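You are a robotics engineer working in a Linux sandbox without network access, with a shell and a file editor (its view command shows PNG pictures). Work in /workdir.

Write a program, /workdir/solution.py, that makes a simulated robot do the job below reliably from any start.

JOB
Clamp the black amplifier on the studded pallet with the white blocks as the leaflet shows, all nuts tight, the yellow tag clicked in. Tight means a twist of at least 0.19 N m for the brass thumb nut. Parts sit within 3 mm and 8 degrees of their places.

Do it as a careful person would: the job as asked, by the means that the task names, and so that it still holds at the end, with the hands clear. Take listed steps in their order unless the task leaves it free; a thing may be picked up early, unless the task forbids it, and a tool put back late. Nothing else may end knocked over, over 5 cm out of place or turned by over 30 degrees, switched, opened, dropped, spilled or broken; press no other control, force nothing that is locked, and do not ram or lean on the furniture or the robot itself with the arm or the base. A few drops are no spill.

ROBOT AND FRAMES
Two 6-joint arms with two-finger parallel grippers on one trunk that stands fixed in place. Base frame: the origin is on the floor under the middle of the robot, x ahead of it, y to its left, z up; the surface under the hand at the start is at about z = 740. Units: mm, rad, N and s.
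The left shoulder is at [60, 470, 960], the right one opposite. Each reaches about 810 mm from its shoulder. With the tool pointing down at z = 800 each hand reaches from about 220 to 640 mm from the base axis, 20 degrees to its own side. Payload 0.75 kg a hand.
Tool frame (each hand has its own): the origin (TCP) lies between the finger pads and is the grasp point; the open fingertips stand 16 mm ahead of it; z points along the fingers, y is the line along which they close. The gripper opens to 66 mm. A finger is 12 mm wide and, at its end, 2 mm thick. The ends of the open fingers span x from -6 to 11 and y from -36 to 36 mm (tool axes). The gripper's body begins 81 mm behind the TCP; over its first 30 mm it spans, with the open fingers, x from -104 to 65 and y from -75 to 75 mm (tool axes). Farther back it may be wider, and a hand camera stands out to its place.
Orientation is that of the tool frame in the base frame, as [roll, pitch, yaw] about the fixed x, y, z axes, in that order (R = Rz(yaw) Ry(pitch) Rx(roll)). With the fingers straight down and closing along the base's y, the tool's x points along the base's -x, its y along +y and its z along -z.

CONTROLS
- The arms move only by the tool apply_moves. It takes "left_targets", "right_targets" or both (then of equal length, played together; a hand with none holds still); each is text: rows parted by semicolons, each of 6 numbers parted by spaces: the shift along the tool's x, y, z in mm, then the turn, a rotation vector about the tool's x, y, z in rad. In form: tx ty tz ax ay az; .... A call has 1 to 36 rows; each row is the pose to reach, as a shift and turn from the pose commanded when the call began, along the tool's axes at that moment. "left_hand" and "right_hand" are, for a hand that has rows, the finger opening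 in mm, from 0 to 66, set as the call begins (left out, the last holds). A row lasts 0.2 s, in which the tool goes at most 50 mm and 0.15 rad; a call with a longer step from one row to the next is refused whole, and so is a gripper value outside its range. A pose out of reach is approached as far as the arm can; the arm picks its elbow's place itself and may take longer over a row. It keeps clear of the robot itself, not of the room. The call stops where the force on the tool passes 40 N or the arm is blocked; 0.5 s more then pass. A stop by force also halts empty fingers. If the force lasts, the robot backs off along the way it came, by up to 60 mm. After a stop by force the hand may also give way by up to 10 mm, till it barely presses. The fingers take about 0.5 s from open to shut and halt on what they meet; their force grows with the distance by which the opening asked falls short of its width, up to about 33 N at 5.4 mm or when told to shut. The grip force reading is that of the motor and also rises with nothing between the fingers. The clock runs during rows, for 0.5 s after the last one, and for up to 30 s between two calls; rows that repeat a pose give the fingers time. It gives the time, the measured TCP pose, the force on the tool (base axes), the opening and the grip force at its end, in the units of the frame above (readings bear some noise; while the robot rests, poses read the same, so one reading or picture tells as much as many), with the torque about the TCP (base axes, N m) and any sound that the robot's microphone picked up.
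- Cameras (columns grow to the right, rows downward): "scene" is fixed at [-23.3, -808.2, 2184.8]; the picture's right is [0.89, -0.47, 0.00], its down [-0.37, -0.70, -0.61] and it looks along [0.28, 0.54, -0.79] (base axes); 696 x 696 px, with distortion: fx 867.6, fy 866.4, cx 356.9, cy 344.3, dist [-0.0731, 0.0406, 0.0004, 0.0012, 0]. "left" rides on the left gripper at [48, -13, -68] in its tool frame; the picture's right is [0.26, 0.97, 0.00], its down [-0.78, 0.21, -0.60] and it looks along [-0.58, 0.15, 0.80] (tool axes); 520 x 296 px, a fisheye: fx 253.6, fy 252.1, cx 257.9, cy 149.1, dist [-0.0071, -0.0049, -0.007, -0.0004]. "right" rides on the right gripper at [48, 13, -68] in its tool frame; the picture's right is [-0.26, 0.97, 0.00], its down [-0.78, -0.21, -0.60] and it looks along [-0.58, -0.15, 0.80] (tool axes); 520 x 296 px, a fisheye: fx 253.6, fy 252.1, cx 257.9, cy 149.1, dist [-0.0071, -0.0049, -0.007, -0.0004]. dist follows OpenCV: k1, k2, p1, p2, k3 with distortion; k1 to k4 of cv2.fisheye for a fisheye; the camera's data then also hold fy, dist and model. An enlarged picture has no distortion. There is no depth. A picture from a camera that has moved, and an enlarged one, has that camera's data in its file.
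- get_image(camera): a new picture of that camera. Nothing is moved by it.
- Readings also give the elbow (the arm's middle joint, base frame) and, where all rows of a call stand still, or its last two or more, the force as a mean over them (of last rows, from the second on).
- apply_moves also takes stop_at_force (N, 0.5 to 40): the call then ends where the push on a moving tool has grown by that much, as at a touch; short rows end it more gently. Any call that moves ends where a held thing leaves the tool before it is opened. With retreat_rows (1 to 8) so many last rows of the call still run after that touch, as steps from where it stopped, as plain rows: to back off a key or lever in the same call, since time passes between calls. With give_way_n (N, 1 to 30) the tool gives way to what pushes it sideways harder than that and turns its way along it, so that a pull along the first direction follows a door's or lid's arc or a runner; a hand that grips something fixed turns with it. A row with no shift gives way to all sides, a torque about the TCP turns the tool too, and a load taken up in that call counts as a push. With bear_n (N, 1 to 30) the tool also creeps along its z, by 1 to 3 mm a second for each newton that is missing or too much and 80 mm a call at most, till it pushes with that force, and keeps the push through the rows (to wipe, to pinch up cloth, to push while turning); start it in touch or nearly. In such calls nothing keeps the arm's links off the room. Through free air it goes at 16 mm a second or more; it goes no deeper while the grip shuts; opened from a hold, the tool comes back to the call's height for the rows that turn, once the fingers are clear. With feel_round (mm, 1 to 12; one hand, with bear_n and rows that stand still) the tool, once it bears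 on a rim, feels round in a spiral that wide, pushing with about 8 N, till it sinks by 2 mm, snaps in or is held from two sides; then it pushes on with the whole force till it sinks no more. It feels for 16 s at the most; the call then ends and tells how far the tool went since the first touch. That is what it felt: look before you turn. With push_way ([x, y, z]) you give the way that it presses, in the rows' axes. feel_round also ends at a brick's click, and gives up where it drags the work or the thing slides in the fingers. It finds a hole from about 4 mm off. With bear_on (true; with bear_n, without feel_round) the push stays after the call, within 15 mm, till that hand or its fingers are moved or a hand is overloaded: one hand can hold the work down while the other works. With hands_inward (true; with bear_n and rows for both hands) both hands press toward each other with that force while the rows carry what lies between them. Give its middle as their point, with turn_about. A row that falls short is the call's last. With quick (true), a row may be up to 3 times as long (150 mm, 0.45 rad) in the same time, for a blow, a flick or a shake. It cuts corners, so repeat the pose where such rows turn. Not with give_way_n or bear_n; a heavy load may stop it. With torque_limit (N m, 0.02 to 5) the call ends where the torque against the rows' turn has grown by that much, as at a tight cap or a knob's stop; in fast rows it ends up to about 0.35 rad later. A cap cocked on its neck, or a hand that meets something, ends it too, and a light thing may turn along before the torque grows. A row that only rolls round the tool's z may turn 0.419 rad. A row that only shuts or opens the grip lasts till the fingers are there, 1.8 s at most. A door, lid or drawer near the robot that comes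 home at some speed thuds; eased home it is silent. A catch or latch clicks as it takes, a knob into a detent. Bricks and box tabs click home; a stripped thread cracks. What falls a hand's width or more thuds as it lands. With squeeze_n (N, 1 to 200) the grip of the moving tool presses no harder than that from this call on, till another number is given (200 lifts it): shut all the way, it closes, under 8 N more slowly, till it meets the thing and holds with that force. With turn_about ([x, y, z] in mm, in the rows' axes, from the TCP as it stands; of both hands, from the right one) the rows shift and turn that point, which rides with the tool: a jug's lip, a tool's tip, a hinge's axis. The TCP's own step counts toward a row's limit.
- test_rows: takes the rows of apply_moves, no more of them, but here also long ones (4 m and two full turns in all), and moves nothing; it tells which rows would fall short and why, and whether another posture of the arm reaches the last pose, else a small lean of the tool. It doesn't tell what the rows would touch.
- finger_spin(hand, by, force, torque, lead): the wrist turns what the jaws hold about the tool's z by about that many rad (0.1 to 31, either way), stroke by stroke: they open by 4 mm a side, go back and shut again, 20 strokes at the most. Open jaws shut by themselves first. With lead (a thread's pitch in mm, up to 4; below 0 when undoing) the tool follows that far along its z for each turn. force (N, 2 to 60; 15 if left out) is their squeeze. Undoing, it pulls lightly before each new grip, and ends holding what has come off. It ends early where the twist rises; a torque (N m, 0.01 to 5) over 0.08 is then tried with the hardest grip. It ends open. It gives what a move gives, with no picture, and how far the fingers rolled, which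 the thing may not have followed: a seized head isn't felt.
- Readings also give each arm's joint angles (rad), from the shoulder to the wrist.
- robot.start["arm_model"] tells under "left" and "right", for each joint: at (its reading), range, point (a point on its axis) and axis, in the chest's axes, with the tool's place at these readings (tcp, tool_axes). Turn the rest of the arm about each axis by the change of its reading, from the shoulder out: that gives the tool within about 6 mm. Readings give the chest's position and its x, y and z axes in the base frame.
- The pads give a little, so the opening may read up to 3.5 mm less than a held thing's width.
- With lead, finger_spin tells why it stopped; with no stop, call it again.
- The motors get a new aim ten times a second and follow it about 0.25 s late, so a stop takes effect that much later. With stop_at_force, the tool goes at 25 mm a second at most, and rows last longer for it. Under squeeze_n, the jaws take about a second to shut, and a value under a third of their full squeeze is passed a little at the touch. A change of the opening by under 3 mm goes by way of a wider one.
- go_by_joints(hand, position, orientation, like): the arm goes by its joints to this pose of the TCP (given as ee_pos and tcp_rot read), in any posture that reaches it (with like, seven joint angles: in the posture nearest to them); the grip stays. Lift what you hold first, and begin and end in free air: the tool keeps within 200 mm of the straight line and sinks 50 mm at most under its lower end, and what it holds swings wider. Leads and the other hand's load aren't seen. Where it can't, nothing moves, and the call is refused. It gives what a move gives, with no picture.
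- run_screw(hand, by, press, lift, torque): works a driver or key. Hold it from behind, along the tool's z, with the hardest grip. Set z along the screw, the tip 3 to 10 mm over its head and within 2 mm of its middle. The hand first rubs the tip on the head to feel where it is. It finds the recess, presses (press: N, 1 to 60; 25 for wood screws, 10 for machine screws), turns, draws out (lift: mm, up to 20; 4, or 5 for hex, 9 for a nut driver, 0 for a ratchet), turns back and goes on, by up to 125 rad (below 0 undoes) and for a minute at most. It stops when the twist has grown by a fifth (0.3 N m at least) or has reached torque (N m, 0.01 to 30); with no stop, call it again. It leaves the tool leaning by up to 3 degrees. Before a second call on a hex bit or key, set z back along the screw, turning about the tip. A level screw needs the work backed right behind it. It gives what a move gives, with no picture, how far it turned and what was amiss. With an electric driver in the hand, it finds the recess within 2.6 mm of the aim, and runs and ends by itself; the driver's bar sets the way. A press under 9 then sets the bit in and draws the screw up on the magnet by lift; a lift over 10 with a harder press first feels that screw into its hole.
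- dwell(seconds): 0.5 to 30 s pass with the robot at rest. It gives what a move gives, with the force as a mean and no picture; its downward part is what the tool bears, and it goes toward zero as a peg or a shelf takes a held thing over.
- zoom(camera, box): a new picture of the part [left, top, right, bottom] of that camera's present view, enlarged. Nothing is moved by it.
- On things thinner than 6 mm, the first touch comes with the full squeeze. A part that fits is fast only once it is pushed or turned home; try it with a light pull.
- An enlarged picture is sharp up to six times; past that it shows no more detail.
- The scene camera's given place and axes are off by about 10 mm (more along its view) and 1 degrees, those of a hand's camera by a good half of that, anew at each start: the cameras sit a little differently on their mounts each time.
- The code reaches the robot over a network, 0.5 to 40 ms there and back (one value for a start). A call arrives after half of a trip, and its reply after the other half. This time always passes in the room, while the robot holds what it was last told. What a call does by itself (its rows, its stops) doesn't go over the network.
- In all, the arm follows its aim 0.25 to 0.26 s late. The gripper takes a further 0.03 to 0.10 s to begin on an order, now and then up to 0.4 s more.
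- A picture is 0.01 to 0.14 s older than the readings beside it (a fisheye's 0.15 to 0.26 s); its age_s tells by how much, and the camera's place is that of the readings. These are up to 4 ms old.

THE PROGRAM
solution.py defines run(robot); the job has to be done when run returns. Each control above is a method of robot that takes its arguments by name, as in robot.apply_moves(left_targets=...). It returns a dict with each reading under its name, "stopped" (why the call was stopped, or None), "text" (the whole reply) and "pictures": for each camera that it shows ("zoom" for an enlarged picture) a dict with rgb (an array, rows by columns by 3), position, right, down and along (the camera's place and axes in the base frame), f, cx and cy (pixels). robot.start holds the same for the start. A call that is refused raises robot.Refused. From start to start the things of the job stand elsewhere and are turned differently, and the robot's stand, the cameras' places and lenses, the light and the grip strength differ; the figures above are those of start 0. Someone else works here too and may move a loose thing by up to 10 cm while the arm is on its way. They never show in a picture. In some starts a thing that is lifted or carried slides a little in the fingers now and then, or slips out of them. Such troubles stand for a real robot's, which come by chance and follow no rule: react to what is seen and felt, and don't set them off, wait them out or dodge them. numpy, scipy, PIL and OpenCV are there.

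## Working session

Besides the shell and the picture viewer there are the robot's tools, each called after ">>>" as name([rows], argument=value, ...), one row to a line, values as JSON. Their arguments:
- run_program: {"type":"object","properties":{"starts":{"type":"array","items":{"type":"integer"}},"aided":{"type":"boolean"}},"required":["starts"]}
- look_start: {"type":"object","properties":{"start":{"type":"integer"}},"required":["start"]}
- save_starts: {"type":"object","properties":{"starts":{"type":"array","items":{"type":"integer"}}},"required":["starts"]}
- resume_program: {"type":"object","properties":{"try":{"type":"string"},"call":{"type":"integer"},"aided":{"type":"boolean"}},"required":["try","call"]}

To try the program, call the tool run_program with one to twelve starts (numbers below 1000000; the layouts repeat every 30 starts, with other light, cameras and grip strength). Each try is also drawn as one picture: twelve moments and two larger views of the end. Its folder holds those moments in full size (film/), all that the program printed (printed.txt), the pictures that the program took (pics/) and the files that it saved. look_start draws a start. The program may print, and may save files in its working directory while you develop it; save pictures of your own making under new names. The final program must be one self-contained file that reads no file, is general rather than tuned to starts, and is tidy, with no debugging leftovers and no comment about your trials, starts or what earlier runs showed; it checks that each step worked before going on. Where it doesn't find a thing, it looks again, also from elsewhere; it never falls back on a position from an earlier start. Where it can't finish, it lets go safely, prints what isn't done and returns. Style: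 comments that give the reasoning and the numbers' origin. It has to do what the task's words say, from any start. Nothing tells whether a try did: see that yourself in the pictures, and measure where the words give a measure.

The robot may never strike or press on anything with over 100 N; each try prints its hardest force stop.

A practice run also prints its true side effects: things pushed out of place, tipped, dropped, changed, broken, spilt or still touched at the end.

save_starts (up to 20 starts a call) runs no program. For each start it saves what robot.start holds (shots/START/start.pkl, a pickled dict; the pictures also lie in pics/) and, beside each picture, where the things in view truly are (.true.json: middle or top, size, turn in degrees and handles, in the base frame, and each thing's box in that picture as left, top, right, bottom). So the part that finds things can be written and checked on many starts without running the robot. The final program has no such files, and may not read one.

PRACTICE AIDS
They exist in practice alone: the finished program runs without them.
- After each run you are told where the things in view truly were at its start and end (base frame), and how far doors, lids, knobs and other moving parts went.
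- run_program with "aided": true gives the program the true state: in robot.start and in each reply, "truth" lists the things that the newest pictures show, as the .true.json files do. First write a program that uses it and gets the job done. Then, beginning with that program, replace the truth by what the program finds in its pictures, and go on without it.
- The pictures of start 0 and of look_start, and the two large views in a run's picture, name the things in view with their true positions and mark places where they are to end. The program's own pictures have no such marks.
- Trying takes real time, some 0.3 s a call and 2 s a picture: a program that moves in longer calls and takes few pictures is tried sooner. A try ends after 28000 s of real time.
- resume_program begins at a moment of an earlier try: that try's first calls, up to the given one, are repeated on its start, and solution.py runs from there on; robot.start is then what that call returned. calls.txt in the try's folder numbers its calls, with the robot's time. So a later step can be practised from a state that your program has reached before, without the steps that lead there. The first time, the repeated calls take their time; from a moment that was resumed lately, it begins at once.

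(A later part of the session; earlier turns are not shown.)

```bash
cd /workdir; cat src/80_job.py
```

```text
# ---------------------------------------------------------------------------
# The job.
# ---------------------------------------------------------------------------

# A nut is turned by an upright hand, which reaches 599 mm from its shoulder and is
# steady to about this far. The pallet is drawn nearer for the work if need be.
STEADY_REACH = 582.0


class Job:
    def __init__(self, robot):
        self.arms = [Arm(robot, "left"), Arm(robot, "right")]
        self.room = Room(self.arms)
        self.hands = Hands(self.room)
        self.home = None                # where the pallet stood
        self.failed = []                # the moves that went wrong
        self.move = None                # the move in hand

    def prepare(self):
        """Find the pallet, calibrate on it, and map the furniture."""
        room, views = self.room, []
        for arm in self.arms:           # straight back first: the shelf may be beside a hand
            arm.set_aim()
            arm.go(shifted(arm.tool(), (min(0, 230 - arm.tool()[0, 3]), 0, 0)), parking(arm), opening=OPEN)
        for arm in self.arms:
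            for view in LOOKOUTS:
                arm.go(lookout(arm, *view), rest=4)
                picture = arm.look()
                picture.green = arm.green = table_colour(picture) if arm.green is None else arm.green
                views.append((arm, arm.q, picture))
            arm.go(parking(arm))
        found = ((picture, find_pallet(picture)) for _, _, picture in views[::4] + views[1::4])
        picture, fit = next(((picture, fit) for picture, fit in found if fit), (None, None))
        if fit is None:
            raise Trouble("the pallet isn't found")
        rough = picture.pose @ fit.T
        calibration = Calibration(self.arms, flat(*rough[:2, 3], TABLE + PLATE, yaw_of(rough)))
        for arm in self.arms:
            arm.go(lookout(arm, *LOOKOUTS[0]))
            calibration.tour(arm)
            arm.go(lookout(arm, *LOOKOUTS[0]), parking(arm))
        log("cal", calibration.x, (calibration.residuals(calibration.x) ** 2).sum(), len(calibration.views))
        room.table = calibration.x[26] - PLATE
        room.set_pallet(flat(*calibration.x[24:]))
        for arm, q, picture in views:
            picture.pose = arm.tool(q) @ arm.eye()
        map_furniture(room, [picture for _, _, picture in views])
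        self.home = room.pallet
        self.hands.search()

    def reach(self, pallet):
        """How far the worst stud is from the nearer shoulder."""
        return max(min(arm.radius(stud) for arm in self.arms) for stud in apply(pallet, np.pad(STUDS, ((0, 0), (0, 1)))))

    def in_the_way(self, shift):
        """The loose parts that the pallet would come near; it sways by some 10 mm when it is pulled."""
        found = []
        for part in self.room.loose():
            points = apply(part.T, part.kind.points) * (1, 1, 0) + (self.room.table + 5) * UP
            if min(PALLET.distance(apply(inv(shifted(self.room.pallet, s * shift)), points)).min()
                   for s in np.linspace(0.3, 1.1, 5)) < 12:
                found.append(part)
        return found

    def working_shift(self):
        """The pallet's least troublesome shift that brings all studs well within reach,
        but no nearer to the robot's body than a hand has room for."""
        options = []
        for y in range(-150, 151, 10):
            for x in range(0, -250, -5):
                shift = np.array([x, y, 0.0])
                pallet = shifted(self.room.pallet, shift)
                if self.reach(pallet) < STEADY_REACH - 10:
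                    options.append((norm(shift) + 40 * len(self.in_the_way(shift)) + 3 * max(0, 355 - pallet[0, 3]), shift))
                    break
        return min(options, key=lambda option: option[0])[1]

    def slide_pallet(self, shift):
        """One step towards shifting the pallet: put a part out of its way, or pull it a bit."""
        room = self.room
        for part in self.in_the_way(shift):
            path = [(PALLET, shifted(room.pallet, s * shift)) for s in (0.4, 0.8, 1.2)]
            spots = room.free_spots(part, path)
            spots = spots[np.argsort(norm(spots - part.middle(), axis=1))[:16]]
            return self.carry([part], lying_at(part.kind, part.kind.stances[:1], spots), False)
        self.hands.drag(shift / np.ceil(norm(shift) / 50), yaw_of(self.home))

    def carry(self, parts, goals, are_places):
        """One move of one of the parts towards one of the goals."""
        def barred(arm, part, grasp):
            return any(arm is move.arm and part is move.part and apart(grasp, move.grasp) < 10 for move in self.failed)

        move = self.move = plan(self.room, parts, goals, barred)
        if move is None:
            for part in parts:
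                self.room.lose(part)
            raise Trouble(f"no way is found to move a {parts[0].kind.name}")
        log("move", move.part.kind.name, move.arm.name, move.part.T, move.grasp, move.target, move.is_last, move.openings)
        if self.hands.pick(move):
            if move.is_last and are_places:
                self.hands.fit(move.arm, move.target, move.openings[1])
            else:
                self.hands.put_down(move.arm, move.target, move.openings[1])

    def step(self):
        """Do the next thing that the leaflet asks for; gives False when nothing is left."""
        room, hands = self.room, self.hands
        slack = next((part for part in room.fitted() if not part.done), None)
        kind = slack.kind if slack else next((kind for kind in STEPS if room.free_places(kind)), None)
        holder = next((arm for arm in self.arms if arm.load), None)
        if holder:
            hands.set_aside(holder)
        elif room.pallet_lost or room.lost_at is not None:
            hands.search()
            if room.pallet_lost:
                raise Trouble("the pallet isn't found")
        elif kind and not slack and not room.loose(kind):
            hands.search()
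            if room.free_places(kind) and not room.loose(kind):
                raise Trouble(f"no {kind.name} is found")
        elif kind not in (TAG, None) and self.reach(room.pallet) > STEADY_REACH + 8 * bool(room.fitted()):
            self.slide_pallet(self.working_shift())
        elif slack:
            (hands.tighten if kind is NUT else hands.push_in)(slack)
        elif kind:
            self.carry(room.loose(kind), [room.pallet @ place for place in room.free_places(kind)], True)
        elif norm(self.home[:2, 3] - room.pallet[:2, 3]) > 30:
            shift = self.home[:3, 3] - room.pallet[:3, 3]
            self.slide_pallet(shift * (1 - 12 / norm(shift)))
        else:
            return False
        return True

    def recover(self):
        """After a step has gone wrong: note what has slipped away, and free the empty hands."""
        if self.move:
            self.failed.append(self.move)
        for arm in self.arms:
            if arm.load and arm.grip(0) and arm.opening < arm.load.kind.widths.min() - 4:
                log("note", "lost", arm.load.kind.name, arm.tool()[:3, 3].round())
                arm.load, self.room.lost_at = None, arm.tool()[:3, 3]
            if arm.load is None and arm.tool()[2, 3] < self.room.table + 110:
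                self.hands.let_go(arm, np.clip(arm.opening + 14, NUT_OPENING, OPEN))

    def run(self):
        self.prepare()
        troubles, shaken = 0, False
        for _ in range(120):
            try:
                if shaken:
                    shaken = False
                    self.recover()
                self.move = None
                log("step", self.arms[0].reply["clock"], self.arms[1].reply["clock"], snapshot(self))
                if troubles > 6 or max(arm.reply["clock"] for arm in self.arms) > 2000 or not self.step():
                    break
            except Trouble as trouble:
                print("Trouble:", trouble)
                log("trouble", str(trouble))
                troubles, shaken = troubles + 1, True
        for arm in self.arms:
            self.hands.park(arm)


def run(robot):
    Job(robot).run()
```

```bash
cd /workdir; cat src/70_handling.py
```

```text
# ---------------------------------------------------------------------------
# Looking and handling. Each step is checked; one that fails raises Trouble.
# ---------------------------------------------------------------------------

# Where a hand looks over the table from, clear of the shelf: distance from the shoulder,
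# heading inwards, further turn and lean (degrees). The open fingers hide part of each view.
LOOKOUTS = [(300, 55, 10, 0), (280, 45, -10, 15), (190, 25, -15, 18), (190, 25, -10, -12)]
NUT_GRIP = 36.3         # the TCP above a nut's underside: the fingertips then cover its head
NUT_OPENING = 35        # the fingers then pass the amplifier as they turn back
STROKE = 2.6            # the wrist turns a nut from this far back to this far on
TIGHT = 0.22            # N m: the 0.19 asked for and some spare; the stop comes a little late too


def lookout(arm, radius, heading, turn=0, lean=0, height=110):
    heading *= -arm.side * DEG
    return pointing(arm.shoulder + rot_z(heading) @ (radius, 0, height), heading - arm.side * turn * DEG, lean * DEG)


def parking(arm):
    return lookout(arm, 180, 20, height=50)


def over_nut(arm, T):
    """The tool's pose at the start of a stroke on a nut at T."""
    return pointing(T[:3, 3] + NUT_GRIP * UP, arm.heading(T[:3, 3]), 0, -STROKE)


def apart(A, B):
    """How far two poses of a part are apart, in mm at 30 mm from its middle."""
    step = step_of(inv(A) @ B)
    return norm(step[:3]) + 30 * norm(step[3:])


class Hands:
    def __init__(self, room):
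        self.room, self.arms = room, room.arms

    def travel(self, arm, goal, opening=None):
        """Go there through free air; only one hand is over the table at a time."""
        for other in self.arms:
            if other is not arm:
                self.park(other)
        self.move(arm, goal, opening)

    def move(self, arm, goal, opening):
        arm.set_aim()
        arm.go(*route(self.room, arm, goal, opening or round(arm.opening)), opening=opening, rest=4)

    def park(self, arm):
        if norm(arm.miss(parking(arm))[:3]) > 30:
            self.move(arm, parking(arm), None if arm.load else OPEN)

    # -- Looking ------------------------------------------------------------

    def see_load(self, arm, picture):
        """Measure how the load lies in the fingers: it can slide, and swing between the pads."""
        pads, best = pose((PAD, 0, FINGER_TIP - 4)), None
        for scale, swing in ((1, 0), (3, 0), (2, -15), (2, 15), (2, -30), (2, 30), (2, -45), (2, 45)):
            hold = pads @ pose(rotation=rot_y(swing * DEG)) @ inv(pads) @ arm.hold
            doubt = carried(inv(hold), spread((2 * scale, 1, 2 * scale), (1.5, 3 * scale, 2)))
            fit = fit_in_room(picture, arm.load.kind.shape, arm.tool() @ hold, doubt)
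            if best is None or fit.share > best.share + 0.06 and fit.merit > best.merit and (fit.sure or swing == 0):
                best = fit
            if best.share > 0.82:
                break
        log("note", "load", round(best.share, 2), (step_of(arm.tool() @ arm.hold) * 0 + step_of(inv(arm.hold) @ inv(arm.tool()) @ best.T) / [1, 1, 1, DEG, DEG, DEG]).round().astype(int).tolist())
        if best.good:
            arm.hold = inv(arm.tool()) @ best.T
            picture.open[painted(picture, silhouette(picture, arm.load.kind.points, best.T), 3)] = 0
        return best.good

    def see_pallet(self, picture):
        """The pallet's pose as this very picture has it, so that the arm's errors cancel."""
        for doubt in (spread((2, 2, 1.5), (0.4, 0.4, 0.7)), spread((9, 9, 2), (0.5, 0.5, 3.5))):
            fit = fit_in_room(picture, PALLET, self.room.pallet, doubt, self.room.things()[1:])
            if fit.good:
                self.room.set_pallet(fit.T)
                return fit.T
        self.room.pallet_lost = True
        raise Trouble("the pallet isn't where it was")

    def see_parts(self, arm, picture):
        """Bring the loose parts in view up to date; gives the poses of those near the hand."""
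        room, seen = self.room, {}
        forget_missing(room, picture)
        for kind, outline, place in strange_patches(room, picture):
            if norm(place - picture.pose[:3, 3]) < 300:
                room.add(identify(room, picture, kind, outline))
        for part in room.loose():
            if norm(part.middle() - arm.tool()[:3, 3]) < 110 + part.kind.radius:
                for mm, degrees in ((2, 3), (5, 8)):
                    fit = fit_in_room(picture, part.kind.shape, part.T, lying_doubt(part.T, mm, degrees),
                                      room.things(part))
                    if fit.good:
                        seen[part] = room.laid(part.kind, fit.T, on_ground=False)
                        part.T = room.laid(part.kind, fit.T)
                        break
        return seen

    def scan(self, arm):
        """Look for parts from where the hand is; each strange patch is enlarged to tell what it is."""
        room, picture = self.room, arm.look()
        if room.pallet_lost:
            fit = find_pallet(picture)
            if fit is None:
                return
            room.set_pallet(picture.pose @ fit.T)
        forget_missing(room, picture)
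        for kind, outline, place in strange_patches(room, picture):
            middle, half = middle_of(outline), max(44, 0.8 * np.ptp(outline, axis=0).max())
            is_near = norm(place - picture.pose[:3, 3]) < (720 if place[1] * arm.side > -60 else 350)
            is_new = not any(cv2.pointPolygonTest(silhouette(picture, part.kind.points, part.T), middle, False) > 0
                             for part in room.loose())
            if is_near and is_new and room.missing():
                box = np.clip([middle - half, middle + half], 0, picture.size - 1)
                close = arm.look(box.astype(int).ravel().tolist())
                for kind in STEPS:                          # one kind after the other: a label isn't a block
                    for other, outline, _ in strange_patches(room, close):
                        room.add(other is kind and identify(room, close, kind, outline))

    def view_of(self, point, distance, roll):
        """The arm and the pose, if there are any, that show a point just ahead of the open fingers."""
        views = [(arm, pointing(point, arm.heading(point), lean, roll) @ pose((20, 0, -distance)))
                 for arm, lean in itertools.product(self.arms, (0, 0.3, 0.6))]
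        return sorted(((arm, T) for arm, T in views
                       if arm.reaches(T) and self.room.arm_gap(arm, T, hand_balls(OPEN)) > 15),
                      key=lambda view: view[0].strain(view[1]))[:1]

    def search(self):
        """Look for what is missing: where it was last seen, from afar, then closely all over the table."""
        room = self.room
        first = [] if room.lost_at is None else [((*room.lost_at[:2], room.table), 170, roll) for roll in (0, 2.4)]
        last = [(room.pallet[:3, 3], 170, roll) for roll in (1.4, -1.4)] + [
            ((x, y, room.table), 190, 0) for y in np.linspace(room.right + 90, room.left - 90, 5)
            for x in (room.front + 100, 580)]
        first, last = ([view for aim in aims for view in self.view_of(*aim)] for aims in (first, last))
        for arm, T in first + [(arm, lookout(arm, *view)) for arm in self.arms for view in LOOKOUTS] + last:
            if room.pallet_lost or room.missing():
                self.travel(arm, T, OPEN)
                self.scan(arm)
        room.lost_at = None

    # -- Taking and putting down ----------------------------------------------

    def close_on(self, arm, T, width, slant=0):
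        arm.go(backed(T, 1), step=6)
        arm.settle(T, tries=3)
        arm.grip(0)
        if not width - 3.5 < arm.opening < width + slant + 1.5:     # the pads give by up to 3.5 mm
            raise Trouble(f"the {arm.name} fingers closed to {arm.opening} mm instead of {width}")

    def pick(self, move):
        """Take the part; gives False if it lies so differently that the plan must be made anew."""
        arm, part, planned = move.arm, move.part, move.part.T
        self.travel(arm, arm.nearest(backed(planned @ move.grasp, 55)), move.openings[0])
        for last in (False, True):
            T = self.see_parts(arm, arm.look()).get(part)
            if T is None:
                self.room.lose(part)
                raise Trouble(f"a {part.kind.name} isn't where it was")
            if (apart(planned, T) > 12 or not arm.reaches(T @ move.grasp)
                    or self.room.arm_gap(arm, part.T @ move.grasp, hand_balls(move.openings[0])) < 0.5):
                return False
            if not last:
                arm.go(arm.nearest(backed(T @ move.grasp, 24)), step=10, rest=3)
                arm.settle(arm.nearest(backed(T @ move.grasp, 24)), 1.5, 2)
        self.close_on(arm, T @ move.grasp, move.width, move.slant)
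        self.room.drop(part)
        if move.slant and arm.opening < move.width + 0.3 * move.slant:     # the jaws have turned it square
            T = T @ flat(0, 0, 0, wrap(4 * np.arctan2(move.grasp[1, 1], move.grasp[0, 1])) / 4)
        arm.load, arm.hold = part, inv(arm.tool()) @ T
        arm.go(arm.nearest(lifted(arm.tool(), max(25, part.kind.entry + 6))), step=8)
        return True

    def let_go(self, arm, opening):
        """Open and draw back along the fingers; the load stays where it is."""
        part = arm.load
        arm.relax()
        arm.grip(opening)
        if part:
            part.T, arm.load = self.room.laid(part.kind, arm.tool() @ arm.hold), None
            self.room.add(part)
        arm.go(backed(arm.tool(), 20), step=8, rest=0)
        arm.go(arm.nearest(backed(arm.tool(), 30)), step=15, rest=4)

    def hover(self, arm, target, height):
        T = arm.nearest(lifted(target @ inv(arm.hold), height))
        if not arm.reaches(T):
            raise Trouble(f"the {arm.load.kind.name} lies too badly in the fingers")
        self.travel(arm, T)

    def put_down(self, arm, target, opening):
        self.hover(arm, target, 25)
        picture = arm.look()
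        self.see_load(arm, picture)
        self.see_parts(arm, picture)
        goal = target @ inv(arm.hold)
        load = np.pad(apply(lifted(target, 3), arm.load.kind.points), ((0, 0), (0, 1)))
        if not arm.reaches(goal) or min(self.room.gap(load), self.room.arm_gap(arm, lifted(goal, 2), hand_balls(opening))) < 0:
            raise Trouble(f"there is no room to put the {arm.load.kind.name} down")
        arm.go(lifted(goal, 4), step=6)
        arm.settle(lifted(goal, 4), 1.2, 2)
        arm.go(lifted(goal, -2), step=2, rest=2)            # a little too low, so that it surely stands
        self.let_go(arm, opening)
        self.see_parts(arm, arm.look())

    def set_aside(self, arm):
        """Put the load down as it lies in the fingers, upright if that can be done."""
        room, part = self.room, arm.load
        spots = room.free_spots(part)
        spots = spots[np.argsort(norm(spots - arm.tool()[:3, 3], axis=1))[:40]]
        targets = (np.array(lying_at(part.kind, part.kind.stances, spots))[:, None] @ part.kind.spins).reshape(-1, 4, 4)
        cost = (arm.strain(targets @ inv(arm.hold)) + 0.003 * norm(targets[:, :3, 3] - arm.tool()[:3, 3], axis=1)
                + 2 * REGRASP * (targets[:, 2, 2] < 0.99) + 0.5 * np.array([room.ground(T[:3, 3]) > room.table for T in targets]))
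        for target in targets[np.argsort(cost)[:min(400, np.isfinite(cost).sum())]]:
            opening = room.roomy_opening(arm, target @ inv(arm.hold), round(arm.opening) + 2, part, target, 0)
            if opening:
                return self.put_down(arm, target, opening)
        raise Trouble(f"there is no place to put the {part.kind.name} down")

    # -- Fitting --------------------------------------------------------------

    def lower(self, arm, goal, kind):
        """Bring the load down onto its seat; tells whether it got there."""
        def height():
            return -arm.miss(goal)[2]

        def feel():
            arm.play([arm.aim] * 3, bear_n=8, feel_round=3, push_way=(-arm.tool()[2, :3]).tolist())

        arm.go(lifted(goal, kind.entry + 3), step=4)
        arm.settle(lifted(goal, kind.entry + 3), 0.6)
        arm.go(lifted(goal, kind.entry - 7), step=2, rest=2)
        log("lower", kind.name, "entry", height(), arm.miss(goal))
        if height() > kind.entry - 2.5:
            arm.press(6)
            log("lower", kind.name, "pressed", height(), arm.miss(goal))
        if height() > kind.entry - 2.5:
            feel()
            log("lower", kind.name, "felt", height(), arm.miss(goal))
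        if height() > kind.entry - 2.5:
            return False
        if height() > 1:
            arm.go(lifted(goal, -3), step=4, rest=2)
            log("lower", kind.name, "home", height(), arm.miss(goal))
        if height() > 4 and kind is BLOCK:
            self.clear_flange(arm, goal)
            log("lower", kind.name, "cam", height(), arm.miss(goal))
        if height() > 4:
            feel()
            log("lower", kind.name, "felt home", height(), arm.miss(goal))
        if height() > 2:
            arm.press(6)
            log("lower", kind.name, "pressed home", height(), arm.miss(goal))
        return height() < 2.5

    def clear_flange(self, arm, goal):
        """The amplifier has 1 mm of play to either side, and a block passes its flange by
        only 0.5 mm. Turned by 12.5 degrees each way on its stud, the block's lip pushes
        the amplifier back to the middle; then the block is rocked down past the flange."""
        stud = goal @ arm.hold @ flat(0, BLOCK_HOLE, 0)
        path = [(0, 14), (6, 14), (10, 14), (12.5, 14), (0, 14), (-6, 14), (-10, 14), (-12.5, 14),
                (-3, 13), (-3, 7), (0, 6), (2.5, 6), (0, -3)]
        arm.go(*(stud @ flat(0, 0, height, turn * DEG) @ inv(stud) @ goal for turn, height in path), step=4, rest=2)

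    def fit(self, arm, target, opening):
        """Put the load on its place; load and pallet are measured in one picture."""
        room, part, kind = self.room, arm.load, arm.load.kind
        place = inv(room.pallet) @ target
        self.hover(arm, target, kind.entry + 13)
        for _ in range(4):
            picture = arm.look()
            if not self.see_load(arm, picture):
                break
            goal = self.see_pallet(picture) @ place @ inv(arm.hold)
            if not arm.reaches(goal) or room.arm_gap(arm, lifted(goal, 1.5), hand_balls(opening)) < -1.5:
                break
            above = arm.nearest(lifted(goal, kind.entry + 13))
            if norm(arm.miss(above)[:2]) < 8 and norm(arm.miss(above)[3:]) < 0.08:
                heard = arm.heard
                if self.lower(arm, goal, kind):
                    part.done = self.click(arm, heard) if kind is TAG else kind is not NUT
                    self.let_go(arm, opening)
                    part.place = place
                    return self.check_fitted(arm, part)
                arm.go(lifted(arm.tool(), kind.entry + 13 + arm.miss(goal)[2]), step=5)
                arm.set_aim()
            arm.go(above, step=8, rest=4)
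        raise Trouble(f"the {kind.name} doesn't go into its place")

    def check_fitted(self, arm, part):
        """Look whether the part sits as it should, from other sides too if need be."""
        room = self.room
        for other, T in [(arm, None)] + [view for roll in (1.4, -1.4, 0)
                                         for view in self.view_of(part.middle(), 75, roll)]:
            if T is not None:
                self.travel(other, T, OPEN)
            picture = other.look()
            seat = self.see_pallet(picture) @ part.place
            fit = fit_in_room(picture, part.kind.shape, seat, spread((1, 1, 1.5), (1.5, 1.5, 3)), room.things(part))
            log("fitted", part.kind.name, step_of(inv(seat) @ fit.T), fit.share)
            if fit.good and sits(part.kind, seat, fit.T):
                return
        room.lose(part)
        raise Trouble(f"a {part.kind.name} doesn't sit right")

    # -- Making fast ------------------------------------------------------------

    def click(self, arm, heard):
        """Press down harder and harder till the tag snaps, which takes about 7 N."""
        for force in (8, 12, 16, 22):
            if arm.heard == heard:
                arm.press(force)
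                log("note", "click", force, arm.heard - heard, arm.tool()[2, 3].round(1))
        return arm.heard > heard

    def push_in(self, tag):
        """Press a tag that lies in its ring with the shut fingers. If it is as far down
        as it goes and makes no sound, it has snapped before."""
        for arm, above in self.view_of(tag.middle(), 75, 0):
            self.travel(arm, above, OPEN)
            top = apply(self.see_pallet(arm.look()) @ tag.place, TAG_TOP * UP)
            T = pose(top, above[:3, :3]) @ pose((-PAD, 0, -FINGER_TIP))
            arm.go(backed(T, 20), opening=0, step=10)
            arm.go(lifted(T, 6), step=4)
            arm.settle(lifted(T, 6))
            arm.go(T, step=2)
            tag.done = self.click(arm, arm.heard) or arm.miss(T)[2] > -1.5
            self.let_go(arm, 0)
            self.check_fitted(arm, tag)
        if not tag.done:
            raise Trouble("the tag doesn't click in")

    def grip_nut(self, arm, nut, ahead):
        """Take hold of a nut on its stud, so far ahead of the wrist's axis along the pads."""
        picture = arm.look()
        T = self.see_pallet(picture) @ nut.place
        fit = fit_in_room(picture, NUT.shape, T, spread((0.7, 0.7, 0.7), 0.3), self.room.things(nut))
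        log("note", "nut", round(fit.share, 2), (inv(T) @ fit.T)[:3, 3].round(1).tolist())
        self.close_on(arm, over_nut(arm, fit.T if fit.good else T) @ pose((-ahead, 0, 0)), NUT.widths[0])

    def tighten(self, nut):
        """Run a nut down by long strokes of the wrist till it meets its block, then tighten it by
        short slow ones. Fingers that slip round a nut soon work their way off it, so all end by torque."""
        arm = min(self.arms, key=lambda arm: arm.radius(nut.middle()))
        self.travel(arm, lifted(over_nut(arm, nut.T), 25), NUT_OPENING)
        stops = 0
        for _ in range(16):                                 # 7 turns take 9 strokes
            if nut.seated:
                self.grip_nut(arm, nut, 2)
                stopped = arm.roll(0.7 - STROKE, 0.07, torque_limit=TIGHT)["stopped"]
                # Weak fingers may slip before the stop; the reading holds up to 0.07 of friction.
                stops += bool(stopped) or arm.twist > TIGHT + 0.07
                nut.seated = bool(stopped) or arm.twist > 0.15
            else:
                self.grip_nut(arm, nut, 0)
                speed = 0.4 if nut.place[2, 3] > BLOCK_TOP + 1.6 else 0.25
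                stopped = arm.roll(STROKE, speed, torque_limit=0.08)["stopped"]
                nut.seated = bool(stopped) or nut.place[2, 3] < BLOCK_TOP + 0.1
            log("stroke", nut.place[2, 3], nut.seated, arm.twist, arm.q[5], arm.opening, arm.reply["stopped"])
            if arm.opening < NUT.widths[0] - 3.5:
                raise Trouble("the fingers have slipped off a nut")
            sunk = (arm.q[5] + STROKE) / (2 * np.pi)        # the thread's pitch is 1 mm
            nut.place = lifted(nut.place, -min(sunk, nut.place[2, 3] - BLOCK_TOP))
            if stops == 2:
                nut.done = True
                self.let_go(arm, NUT_OPENING)
                return self.check_fitted(arm, nut)
            arm.relax()
            arm.grip(NUT_OPENING)
            arm.set_aim()
            arm.roll(-STROKE, rest=3)
        raise Trouble("a nut doesn't get tight")

    # -- The pallet -----------------------------------------------------------

    def drag(self, shift, yaw):
        """Slide the pallet by a shift: by the amplifier once that is clamped, else by the
        free stud that turns it most nearly to the given yaw."""
        room = self.room
        studs = [Part(STUD, room.pallet @ flat(*place[:2, 3], 0)) for place in room.free_places(NUT)]
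        studs.sort(key=lambda stud: abs(wrap(yaw_of(dragged(room.pallet, stud.T[:3, 3], shift)) - yaw))
                   + 0.001 * min(arm.radius(stud.T[:3, 3]) for arm in self.arms))
        is_clamped = sum(nut.done for nut in room.fitted(NUT)) >= 2
        for handle in is_clamped * room.fitted(AMPLIFIER) + studs:
            kind, place = handle.kind, inv(room.pallet) @ handle.T
            cost = strains(room, kind, np.array([handle.T, shifted(handle.T, 1.3 * shift)])).sum(1)
            for a, s, g in sorted(np.argwhere(np.isfinite(cost)), key=lambda index: cost[tuple(index)]):
                arm, grasp = self.arms[a], kind.spins[s] @ kind.grasps[g]
                opening = room.roomy_opening(arm, handle.T @ grasp, kind.widths[g], handle, handle.T, 2)
                end = shifted(handle.T @ grasp, 1.3 * shift)
                if opening and room.arm_gap(arm, end, GRIPPER) > 0:
                    self.travel(arm, arm.nearest(backed(handle.T @ grasp, 45)), opening)
                    T = self.see_pallet(arm.look()) @ place @ grasp
                    arm.go(arm.nearest(backed(T, 24)), step=10)
                    self.close_on(arm, T, kind.widths[g])
                    start = arm.tool()
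                    # The soft arm trails by about 12 mm under the pallet's friction.
                    arm.go(shifted(start, shift * (1 + 12 / norm(shift))), step=5, rest=3)
                    room.set_pallet(dragged(room.pallet, handle.T[:3, 3], -arm.miss(start)[:3]))
                    self.let_go(arm, opening)
                    self.see_pallet(arm.look())
                    return
        raise Trouble("the pallet can't be got hold of")


def dragged(pallet, point, shift):
    """Where the pallet gets to when a point of it is pulled. Its friction is spread
    as if 150 mm from its middle (measured), which sets how much it turns."""
    lever = (point - pallet[:3, 3]) * (1, 1, 0)
    turn = rot_z(np.cross(lever, shift)[2] / (150 ** 2 + lever @ lever))
    return pose(pallet[:3, 3] + shift + lever - turn @ lever, turn @ pallet[:3, :3])
```

```bash
cd /workdir; cat src/00_geometry.py src/30_arm.py src/35_calibration.py
```

```text
import collections
import functools
import itertools

import cv2
import numpy as np
from numpy.linalg import inv, norm
from scipy.spatial import ConvexHull
from scipy.spatial.transform import Rotation

# ---------------------------------------------------------------------------
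# Rigid motions. Poses are 4 x 4 matrices; lengths are in mm, angles in rad.
# ---------------------------------------------------------------------------

DEG = np.pi / 180


def pose(position=(0, 0, 0), rotation=np.eye(3)):
    T = np.eye(4)
    T[:3, :3], T[:3, 3] = rotation, position
    return T


def rot_x(a):
    c, s = np.cos(a), np.sin(a)
    return np.array([[1, 0, 0], [0, c, -s], [0, s, c]])


def rot_y(a):
    c, s = np.cos(a), np.sin(a)
    return np.array([[c, 0, s], [0, 1, 0], [-s, 0, c]])


def rot_z(a):
    c, s = np.cos(a), np.sin(a)
    return np.array([[c, -s, 0], [s, c, 0], [0, 0, 1]])


def flat(x, y, z, yaw=0.0):
    """The pose of something that stands level."""
    return pose((x, y, z), rot_z(yaw))


def yaw_of(T):
    return np.arctan2(T[1, 0], T[0, 0])


def tilt_of(T):
    return np.arccos(np.clip(T[2, 2], -1, 1))


def wrap(a):
    return (a + np.pi) % (2 * np.pi) - np.pi


def motion(step):
    """The pose made of a shift and a rotation vector (six numbers)."""
    return pose(step[:3], cv2.Rodrigues(np.array(step[3:], float))[0])


def step_of(T):
    """The inverse of motion()."""
    return np.r_[T[:3, 3], Rotation.from_matrix(T[:3, :3]).as_rotvec()]


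def apply(T, points):
    return np.asarray(points, float) @ T[:3, :3].T + T[:3, 3]


def shifted(T, shift):
    """T moved along the axes of the frame that it is given in."""
    return pose(T[:3, 3] + shift, T[:3, :3])


def lifted(T, height):
    return shifted(T, (0, 0, height))


def adjoint(T):
    """Carries a small step from the frame T to the frame that T is given in."""
    R, p = T[:3, :3], T[:3, 3]
    return np.block([[R, np.cross(p, R.T).T], [np.zeros((3, 3)), R]])


def spread(mm, degrees):
    """Covariance of a step from its standard deviations (one or three each)."""
    return np.diag(np.r_[np.ones(3) * mm, np.ones(3) * DEG * degrees] ** 2)


def carried(T, covariance):
    A = adjoint(T)
    return A @ covariance @ A.T


# ---------------------------------------------------------------------------
# An arm: its geometry, its hidden errors, and moving it in spite of friction.
# ---------------------------------------------------------------------------

# Link lengths and the elbow's offset angle, from robot.start["arm_model"].
UPPER_ARM, FOREARM, HAND, BEND = 305.86, 300.0, 199.75, 0.196
# The joints' ranges less a margin. The elbow is kept from stretching fully
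# and the wrist from lining up with the forearm, where control gets poor.
JOINT_LOW = np.array([-2.9, -1.7, BEND + 0.26, -2.0, 0.25, -2.9])
JOINT_HIGH = np.array([2.9, 1.19, 2.9, 2.0, 2.1, 2.9])
# How far each joint's aim must lead before friction lets it move (measured).
DEAD_BAND = np.array([5, 12, 7, 1, 1, 5]) * 1e-3
# The joints' stiffness in N mm per rad (measured by pressing on the pallet).
STIFFNESS = np.array([165, 165, 110, 16, 16, 15]) * 1e3


class Trouble(Exception):
    """A step didn't go as it should have."""


def forward(shoulder, q):
    base = rot_z(q[0])
    upper, fore = base @ rot_y(q[1] + BEND), base @ rot_y(q[1] + q[2])
    R = fore @ rot_z(q[3]) @ rot_y(q[4]) @ rot_z(q[5])
    return pose(shoulder + UPPER_ARM * upper[:, 2] + FOREARM * fore[:, 2] + HAND * R[:, 2], R)


def inverse(shoulder, T):
    """The elbow-up joints for one pose or many; out of reach, the elbow comes out straight."""
    x, y, z = np.moveaxis(T[..., :3, 3] - HAND * T[..., :3, 2] - shoulder, -1, 0)
    span, turn, slope = np.sqrt(x * x + y * y + z * z), np.arctan2(y, x), np.arctan2(np.hypot(x, y), z)
    near, far = (np.arccos(np.minimum(1, (a * a + span * span - b * b) / (2 * a * span)))
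                 for a, b in ((UPPER_ARM, FOREARM), (FOREARM, UPPER_ARM)))
    c, s, cp, sp = (v[..., None] for v in (np.cos(turn), np.sin(turn), np.cos(slope + far), np.sin(slope + far)))
    out, side, up = c * T[..., 0, :3] + s * T[..., 1, :3], c * T[..., 1, :3] - s * T[..., 0, :3], T[..., 2, :3]
    under, along = cp * out - sp * up, sp * out + cp * up               # the tool's axes, seen by the forearm
    return np.stack([turn, slope - near - BEND, near + far + BEND, np.arctan2(side[..., 2], under[..., 2]),
                     np.arccos(np.clip(along[..., 2], -1, 1)), np.arctan2(along[..., 1], -along[..., 0])], -1)


def pointing(position, heading, lean=0.0, roll=0.0):
    """A tool that points down, leans towards the heading, and is rolled about its own z."""
    return pose(position, rot_z(heading) @ rot_y(np.pi - lean) @ rot_z(roll))


class Arm:
    """Poses given to and by an arm are true ones: its known errors are taken out."""

    def __init__(self, robot, name):
        self.robot, self.name = robot, name
        self.side = 1 if name == "left" else -1
        self.shoulder = np.array([60.0, 470.0 * self.side, 960.0])
        # Six joint offsets, then the step by which the camera is off its mount.
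        self.errors = np.zeros(12)
        self.mount = pose((47.55, -12.6 * self.side, -67.6), Rotation.from_euler(
            "ZXZ", (-90 - 14.83 * self.side, 36.64, 180), degrees=True).as_matrix())
        self.mirror = np.array([-self.side, 1, 1, -self.side, 1, -self.side])
        self.heard = 0                                      # how many snaps there were
        self.read(robot.start)
        self.aim, self.aim_known = self.q.copy(), False
        self.green = None                                   # the table's colour in its camera
        self.load, self.hold = None, None                   # the part it holds, and its pose in the tool

    def read(self, reply):
        self.reply = reply
        self.q = np.delete(reply[self.name + "_joint angles"], 2) * self.mirror
        self.opening = reply[self.name + "_gripper_width"]
        self.twist = reply[self.name + "_ft_torque"][2]
        return self.listen(reply)

    def listen(self, reply):
        self.heard += "snap" in reply["text"] or "click" in reply["text"]
        return reply

    def tool(self, q=None, errors=None):
        errors = self.errors if errors is None else errors
        return forward(self.shoulder, (self.q if q is None else q) + errors[:6])

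    def eye(self, errors=None):
        """The camera's pose in the tool's frame."""
        return self.mount @ motion((self.errors if errors is None else errors)[6:])

    def joints(self, T):
        return wrap(inverse(self.shoulder, T) - self.errors[:6])

    def strain(self, T):
        """How awkward tool poses are: 0 when easy, about 1 when poor, infinite out of reach."""
        q = self.joints(T)
        elbow = q[..., 2] + min(self.errors[2], 0)
        fits = (q > JOINT_LOW).all(-1) & (q < JOINT_HIGH).all(-1) & (elbow > JOINT_LOW[2])
        lean = np.arccos(np.clip(-T[..., 2, 2], -1, 1))
        return np.where(fits, (lean / 0.8) ** 2 + np.maximum(0.75 - elbow, 0) ** 2 * 10
                        + 0.3 * (q[..., 5] / 2.9) ** 4 + 0.1 * q[..., 3] ** 2, np.inf)

    def reaches(self, T):
        return np.isfinite(self.strain(T))

    def nearest(self, T):
        """T, drawn towards the shoulder as far as it takes to reach it."""
        inward = -rot_z(self.heading(T[:3, 3] - HAND * T[:3, 2]))[:, 0]
        return next((shifted(T, d * inward) for d in range(0, 200, 2) if self.reaches(shifted(T, d * inward))), T)

    def heading(self, point):
        return np.arctan2(point[1] - self.shoulder[1], point[0] - self.shoulder[0])

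    def radius(self, point):
        return norm(np.asarray(point)[:2] - self.shoulder[:2])

    def sag(self, q):
        """How far the soft joints hang below their aim (measured; it grows with the reach)."""
        radius = self.radius(forward(self.shoulder, q)[:3, 3])
        return np.array([0, 0.042, 0.016, 0, 0, 0]) * radius * 1e-3

    def play(self, aims, opening=None, **options):
        """Send rows that take the joints' aims through the given values."""
        for first in range(0, len(aims), 36):
            part = aims[first:first + 36]
            back = inv(forward(self.shoulder, self.aim))
            rows = [" ".join(f"{v:.5f}" for v in step_of(back @ forward(self.shoulder, q))) for q in part]
            arguments = {self.name + "_targets": ";".join(rows), **options}
            if opening is not None:
                arguments[self.name + "_hand"] = float(np.clip(opening, 0, OPEN))
            reply = self.read(self.robot.apply_moves(**arguments))
            self.aim = part[-1]
            log("play", self.name, self.aim, self.q, options, {k: v for k, v in reply.items() if k not in ("pictures", "truth")})
            if reply["stopped"] or "bear_n" in options or "out of reach" in reply["text"]:
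                self.lose_aim("torque_limit" in options)
                if reply["stopped"] and not options.keys() & {"bear_n", "torque_limit"}:
                    raise Trouble(f"the {self.name} arm was stopped: {reply['stopped']}")
                break
        return reply

    def lose_aim(self, leans):
        """The robot has changed its aim by itself: to where the joints are, so that the arm
        leans on what it holds, or, after a push, to where it barely presses."""
        self.aim, self.aim_known = self.q - (0 if leans else self.sag(self.q)), False

    def set_aim(self):
        """Rows are relative, so a lost aim is set anew, in free air, by an absolute move."""
        if not self.aim_known:
            T = forward(self.shoulder, self.aim)
            try:
                self.read(self.robot.go_by_joints(
                    hand=self.name, position=T[:3, 3].tolist(),
                    orientation=Rotation.from_matrix(T[:3, :3]).as_euler("xyz").tolist(),
                    like=np.insert(self.aim * self.mirror, 2, 0).tolist()))
                self.aim_known = True
            except self.robot.Refused:
                pass

    def line(self, start, end, step):
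        """Aims along a straight line; the joints lead the turn, so it keeps to their ranges."""
        a, b = forward(self.shoulder, start), forward(self.shoulder, end)
        turn = abs(end - start)
        count = int(max(norm(b[:3, 3] - a[:3, 3]) / step, turn[:5].max() / 0.1,
                        (turn[3:].sum() + turn[0] + abs((end - start)[1:3].sum())) / 0.115)) + 1
        aims = []
        for s in np.arange(1, count) / count:
            between = start + s * (end - start)
            T = pose(a[:3, 3] + s * (b[:3, 3] - a[:3, 3]), forward(self.shoulder, between)[:3, :3])
            q = inverse(self.shoulder, T)
            aims.append(q if q[2] > BEND + 0.1 and abs(q - between).max() < 1 else between)
        return aims + [end]

    def go(self, *poses, step=32.0, rest=1, **options):
        """Go through the poses. Each joint's aim leads it by what its friction takes."""
        path = [self.q]
        for T in poses:                                     # a corner is given twice, or it would be cut
            path += path[1:][-1:] + self.line(path[-1], self.joints(T), step)
        lead = np.clip(self.aim + self.sag(self.q) - self.q, -0.8 * DEAD_BAND, 0.8 * DEAD_BAND)
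        aims = []
        for before, q in zip(path, path[1:]):
            lead = np.clip(lead + 12 * (q - before), -0.8 * DEAD_BAND, 0.8 * DEAD_BAND)
            aims.append(q - self.sag(q) + lead)
        return self.play(self.line(self.aim, aims[0], 48) + aims[1:] + aims[-1:] * rest, **options)

    def miss(self, T):
        """How far the tool is from T, as a step in the base's axes."""
        now = self.tool()
        return np.r_[T[:3, 3] - now[:3, 3], Rotation.from_matrix(T[:3, :3] @ now[:3, :3].T).as_rotvec()]

    def settle(self, T, within=0.8, tries=4):
        """Come to T closely: each joint that is off gets an aim just past its dead band."""
        q = self.joints(T)
        for _ in range(tries):
            miss = self.miss(T)
            if norm(miss[:2]) < within and abs(miss[2]) < 2 * within and norm(miss[3:]) < 0.012:
                break
            off = q - self.q
            lead = q - self.sag(q) + 0.8 * DEAD_BAND * np.sign(off)
            further = self.aim + 0.7 * off
            aim = np.where(off > 0, np.maximum(lead, further), np.minimum(lead, further))
            aim = np.where(abs(off) > np.array([0.6, 0.6, 0.8, 1.5, 1.5, 3]) * 1e-3, aim, self.aim)
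            self.play(self.line(self.aim, aim, 30) + [aim] * 2)

    def relax(self):
        """Take the aim back to where the tool is, so that it won't jump when it is let go."""
        self.go(self.tool())

    def press(self, force):
        """Press down from where the tool is. Aiming lower would also push sideways, as the
        joints differ in stiffness, so each joint leads by what its own torque needs."""
        levers = [forward(self.shoulder, self.q + step)[2, 3] - forward(self.shoulder, self.q)[2, 3]
                  for step in 1e-5 * np.eye(6)]
        return self.play([self.q - self.sag(self.q) - force * np.array(levers) / 1e-5 / STIFFNESS] * 3)

    def roll(self, angle, step=0.4, rest=1, **options):
        """Turn the wrist's last joint alone to this angle."""
        angles = np.linspace(self.aim[5], angle, int(abs(angle - self.aim[5]) / step) + 2)[1:]
        return self.play([np.r_[self.aim[:5], a] for a in (*angles, *[angle] * rest)], **options)

    def grip(self, opening):
        return self.play([self.aim] * 4, opening)

    def look(self, box=None, masked=True):
        """A picture, or an enlarged part of it, with the fingers masked out."""
        if box is None:
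            reply = self.robot.get_image(camera=self.name)
        else:
            reply = self.robot.zoom(camera=self.name, box=box)
        picture = Picture(self.listen(reply)["pictures"][self.name if box is None else "zoom"], self.green)
        log("look", self.name, self.q, self.errors, self.opening, reply["pictures"][self.name if box is None else "zoom"], self.green, reply.get("truth"))
        picture.pose = self.tool() @ self.eye()
        if masked:
            Fingers(self.opening).mask(picture, self.eye())
        return picture


# ---------------------------------------------------------------------------
# Calibration. The hands truly lie up to 6 degrees from where they are read.
# Joint offsets and a misplaced camera explain that, and views of the pallet
# and of the fingers tell both.
# ---------------------------------------------------------------------------

TABLE = 740.0
PALLET, CLOSE_UP = pallet_shape(), [130, 10, 410, 290]


def solve(residuals, x, rounds=4):
    """Gauss-Newton; gives the solution and its covariance."""
    for _ in range(rounds):
        r = residuals(x)
        J = np.array([residuals(x + step) - r for step in 1e-5 * np.eye(len(x))]).T / 1e-5
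        covariance = inv(J.T @ J)
        x = x - covariance @ J.T @ r
    return x, covariance


def whitener(covariance):
    return inv(np.linalg.cholesky(covariance))


class Calibration:
    """The unknowns are both arms' errors and the pallet's x, y, z and yaw."""

    def __init__(self, arms, pallet):
        self.arms, self.views = arms, []
        self.x = self.first = np.r_[np.zeros(24), pallet[:3, 3], yaw_of(pallet)]
        arm = np.r_[np.full(6, 2 * DEG), np.full(3, 3.0), np.full(3, 0.7 * DEG)]
        self.deviation = np.r_[arm, arm, 25, 25, 1.5, 4 * DEG]
        self.covariance = np.diag(self.deviation ** 2)

    def predict(self, x, arm, q):
        """The pallet (or, without joints, the tool) in the frame of the arm's camera."""
        errors = x[:24].reshape(2, 12)[self.arms.index(arm)]
        if q is None:
            return inv(arm.eye(errors))
        return inv(arm.tool(q, errors) @ arm.eye(errors)) @ flat(*x[24:])

    def residuals(self, x):
        parts = [W @ step_of(back @ self.predict(x, arm, q)) for arm, q, back, W in self.views]
        # A view that fits far worse than it should counts less and less.
        return np.concatenate([(x - self.first) / self.deviation]
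                              + [r / (1 + r @ r / 40) ** 0.25 for r in parts])

    def add(self, arm, q, fit, slack):
        self.views.append((arm, q, inv(fit.T), whitener(fit.covariance + carried(inv(fit.T), slack))))
        self.x, self.covariance = solve(self.residuals, self.x)
        for arm, errors in zip(self.arms, self.x[:24].reshape(2, 12)):
            arm.errors = errors

    def doubt(self, arm):
        """Covariance of the pallet's pose as the arm's camera will see it."""
        back = inv(self.predict(self.x, arm, arm.q))
        J = np.array([step_of(back @ self.predict(self.x + step, arm, arm.q))
                      for step in 1e-5 * np.eye(len(self.x))]).T / 1e-5
        return J @ self.covariance @ J.T

    def view_pallet(self, arm):
        picture = arm.look()
        fit = locate(picture, PALLET, self.predict(self.x, arm, arm.q), 2 * self.doubt(arm) + spread(1.5, 0.4))
        good = fit.share > 0.6 and fit.matched > 60
        if good:
            self.add(arm, arm.q, fit, spread(0.4, 0.1))
        log("calview", arm.name, fit.matched, fit.visible)
        return good

    def view_fingers(self, arm):
        picture = arm.look(CLOSE_UP, masked=False)
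        fit = locate(picture, Fingers(arm.opening), inv(arm.mount), carried(arm.mount, spread(3, 1)))
        if fit.share > 0.7:
            self.add(arm, None, fit, spread(0.2, 0.1))
        log("calfinger", arm.name, fit.matched, fit.visible)
        return fit.share > 0.7

    def tour(self, arm):
        """Views from above the pallet in which each joint takes different angles."""
        for along, height, turn, lean, roll in ((-150, 220, 0, 0, 0), (-60, 110, 0, 0, 0), (-30, 100, 0, 0, 1.3),
                                                (0, 100, 0, 0, 2.5), (0, 100, 0.9, 0.4, 0), (20, 100, 0, 0.5, 0),
                                                (0, 100, -0.9, 0.4, 0), (0, 100, 0, 0, -2.5), (-30, 100, 0, 0, -1.3),
                                                (-170, 100, 0, 0, 0)):
            pallet = flat(*self.x[24:])
            heading = arm.heading(pallet[:3, 3])
            for radius in np.arange(arm.radius(pallet[:3, 3]) + along, 200, -10):
                place = arm.shoulder + radius * rot_z(heading)[:, 0]
                T = pointing((*place[:2], TABLE + PLATE + height), heading + turn, lean, roll)
                if arm.reaches(shifted(T, 15 * rot_z(heading)[:, 0])):
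                    arm.go(T, rest=2)
                    if along == -60:
                        self.view_fingers(arm)
                    self.view_pallet(arm)
                    break
```

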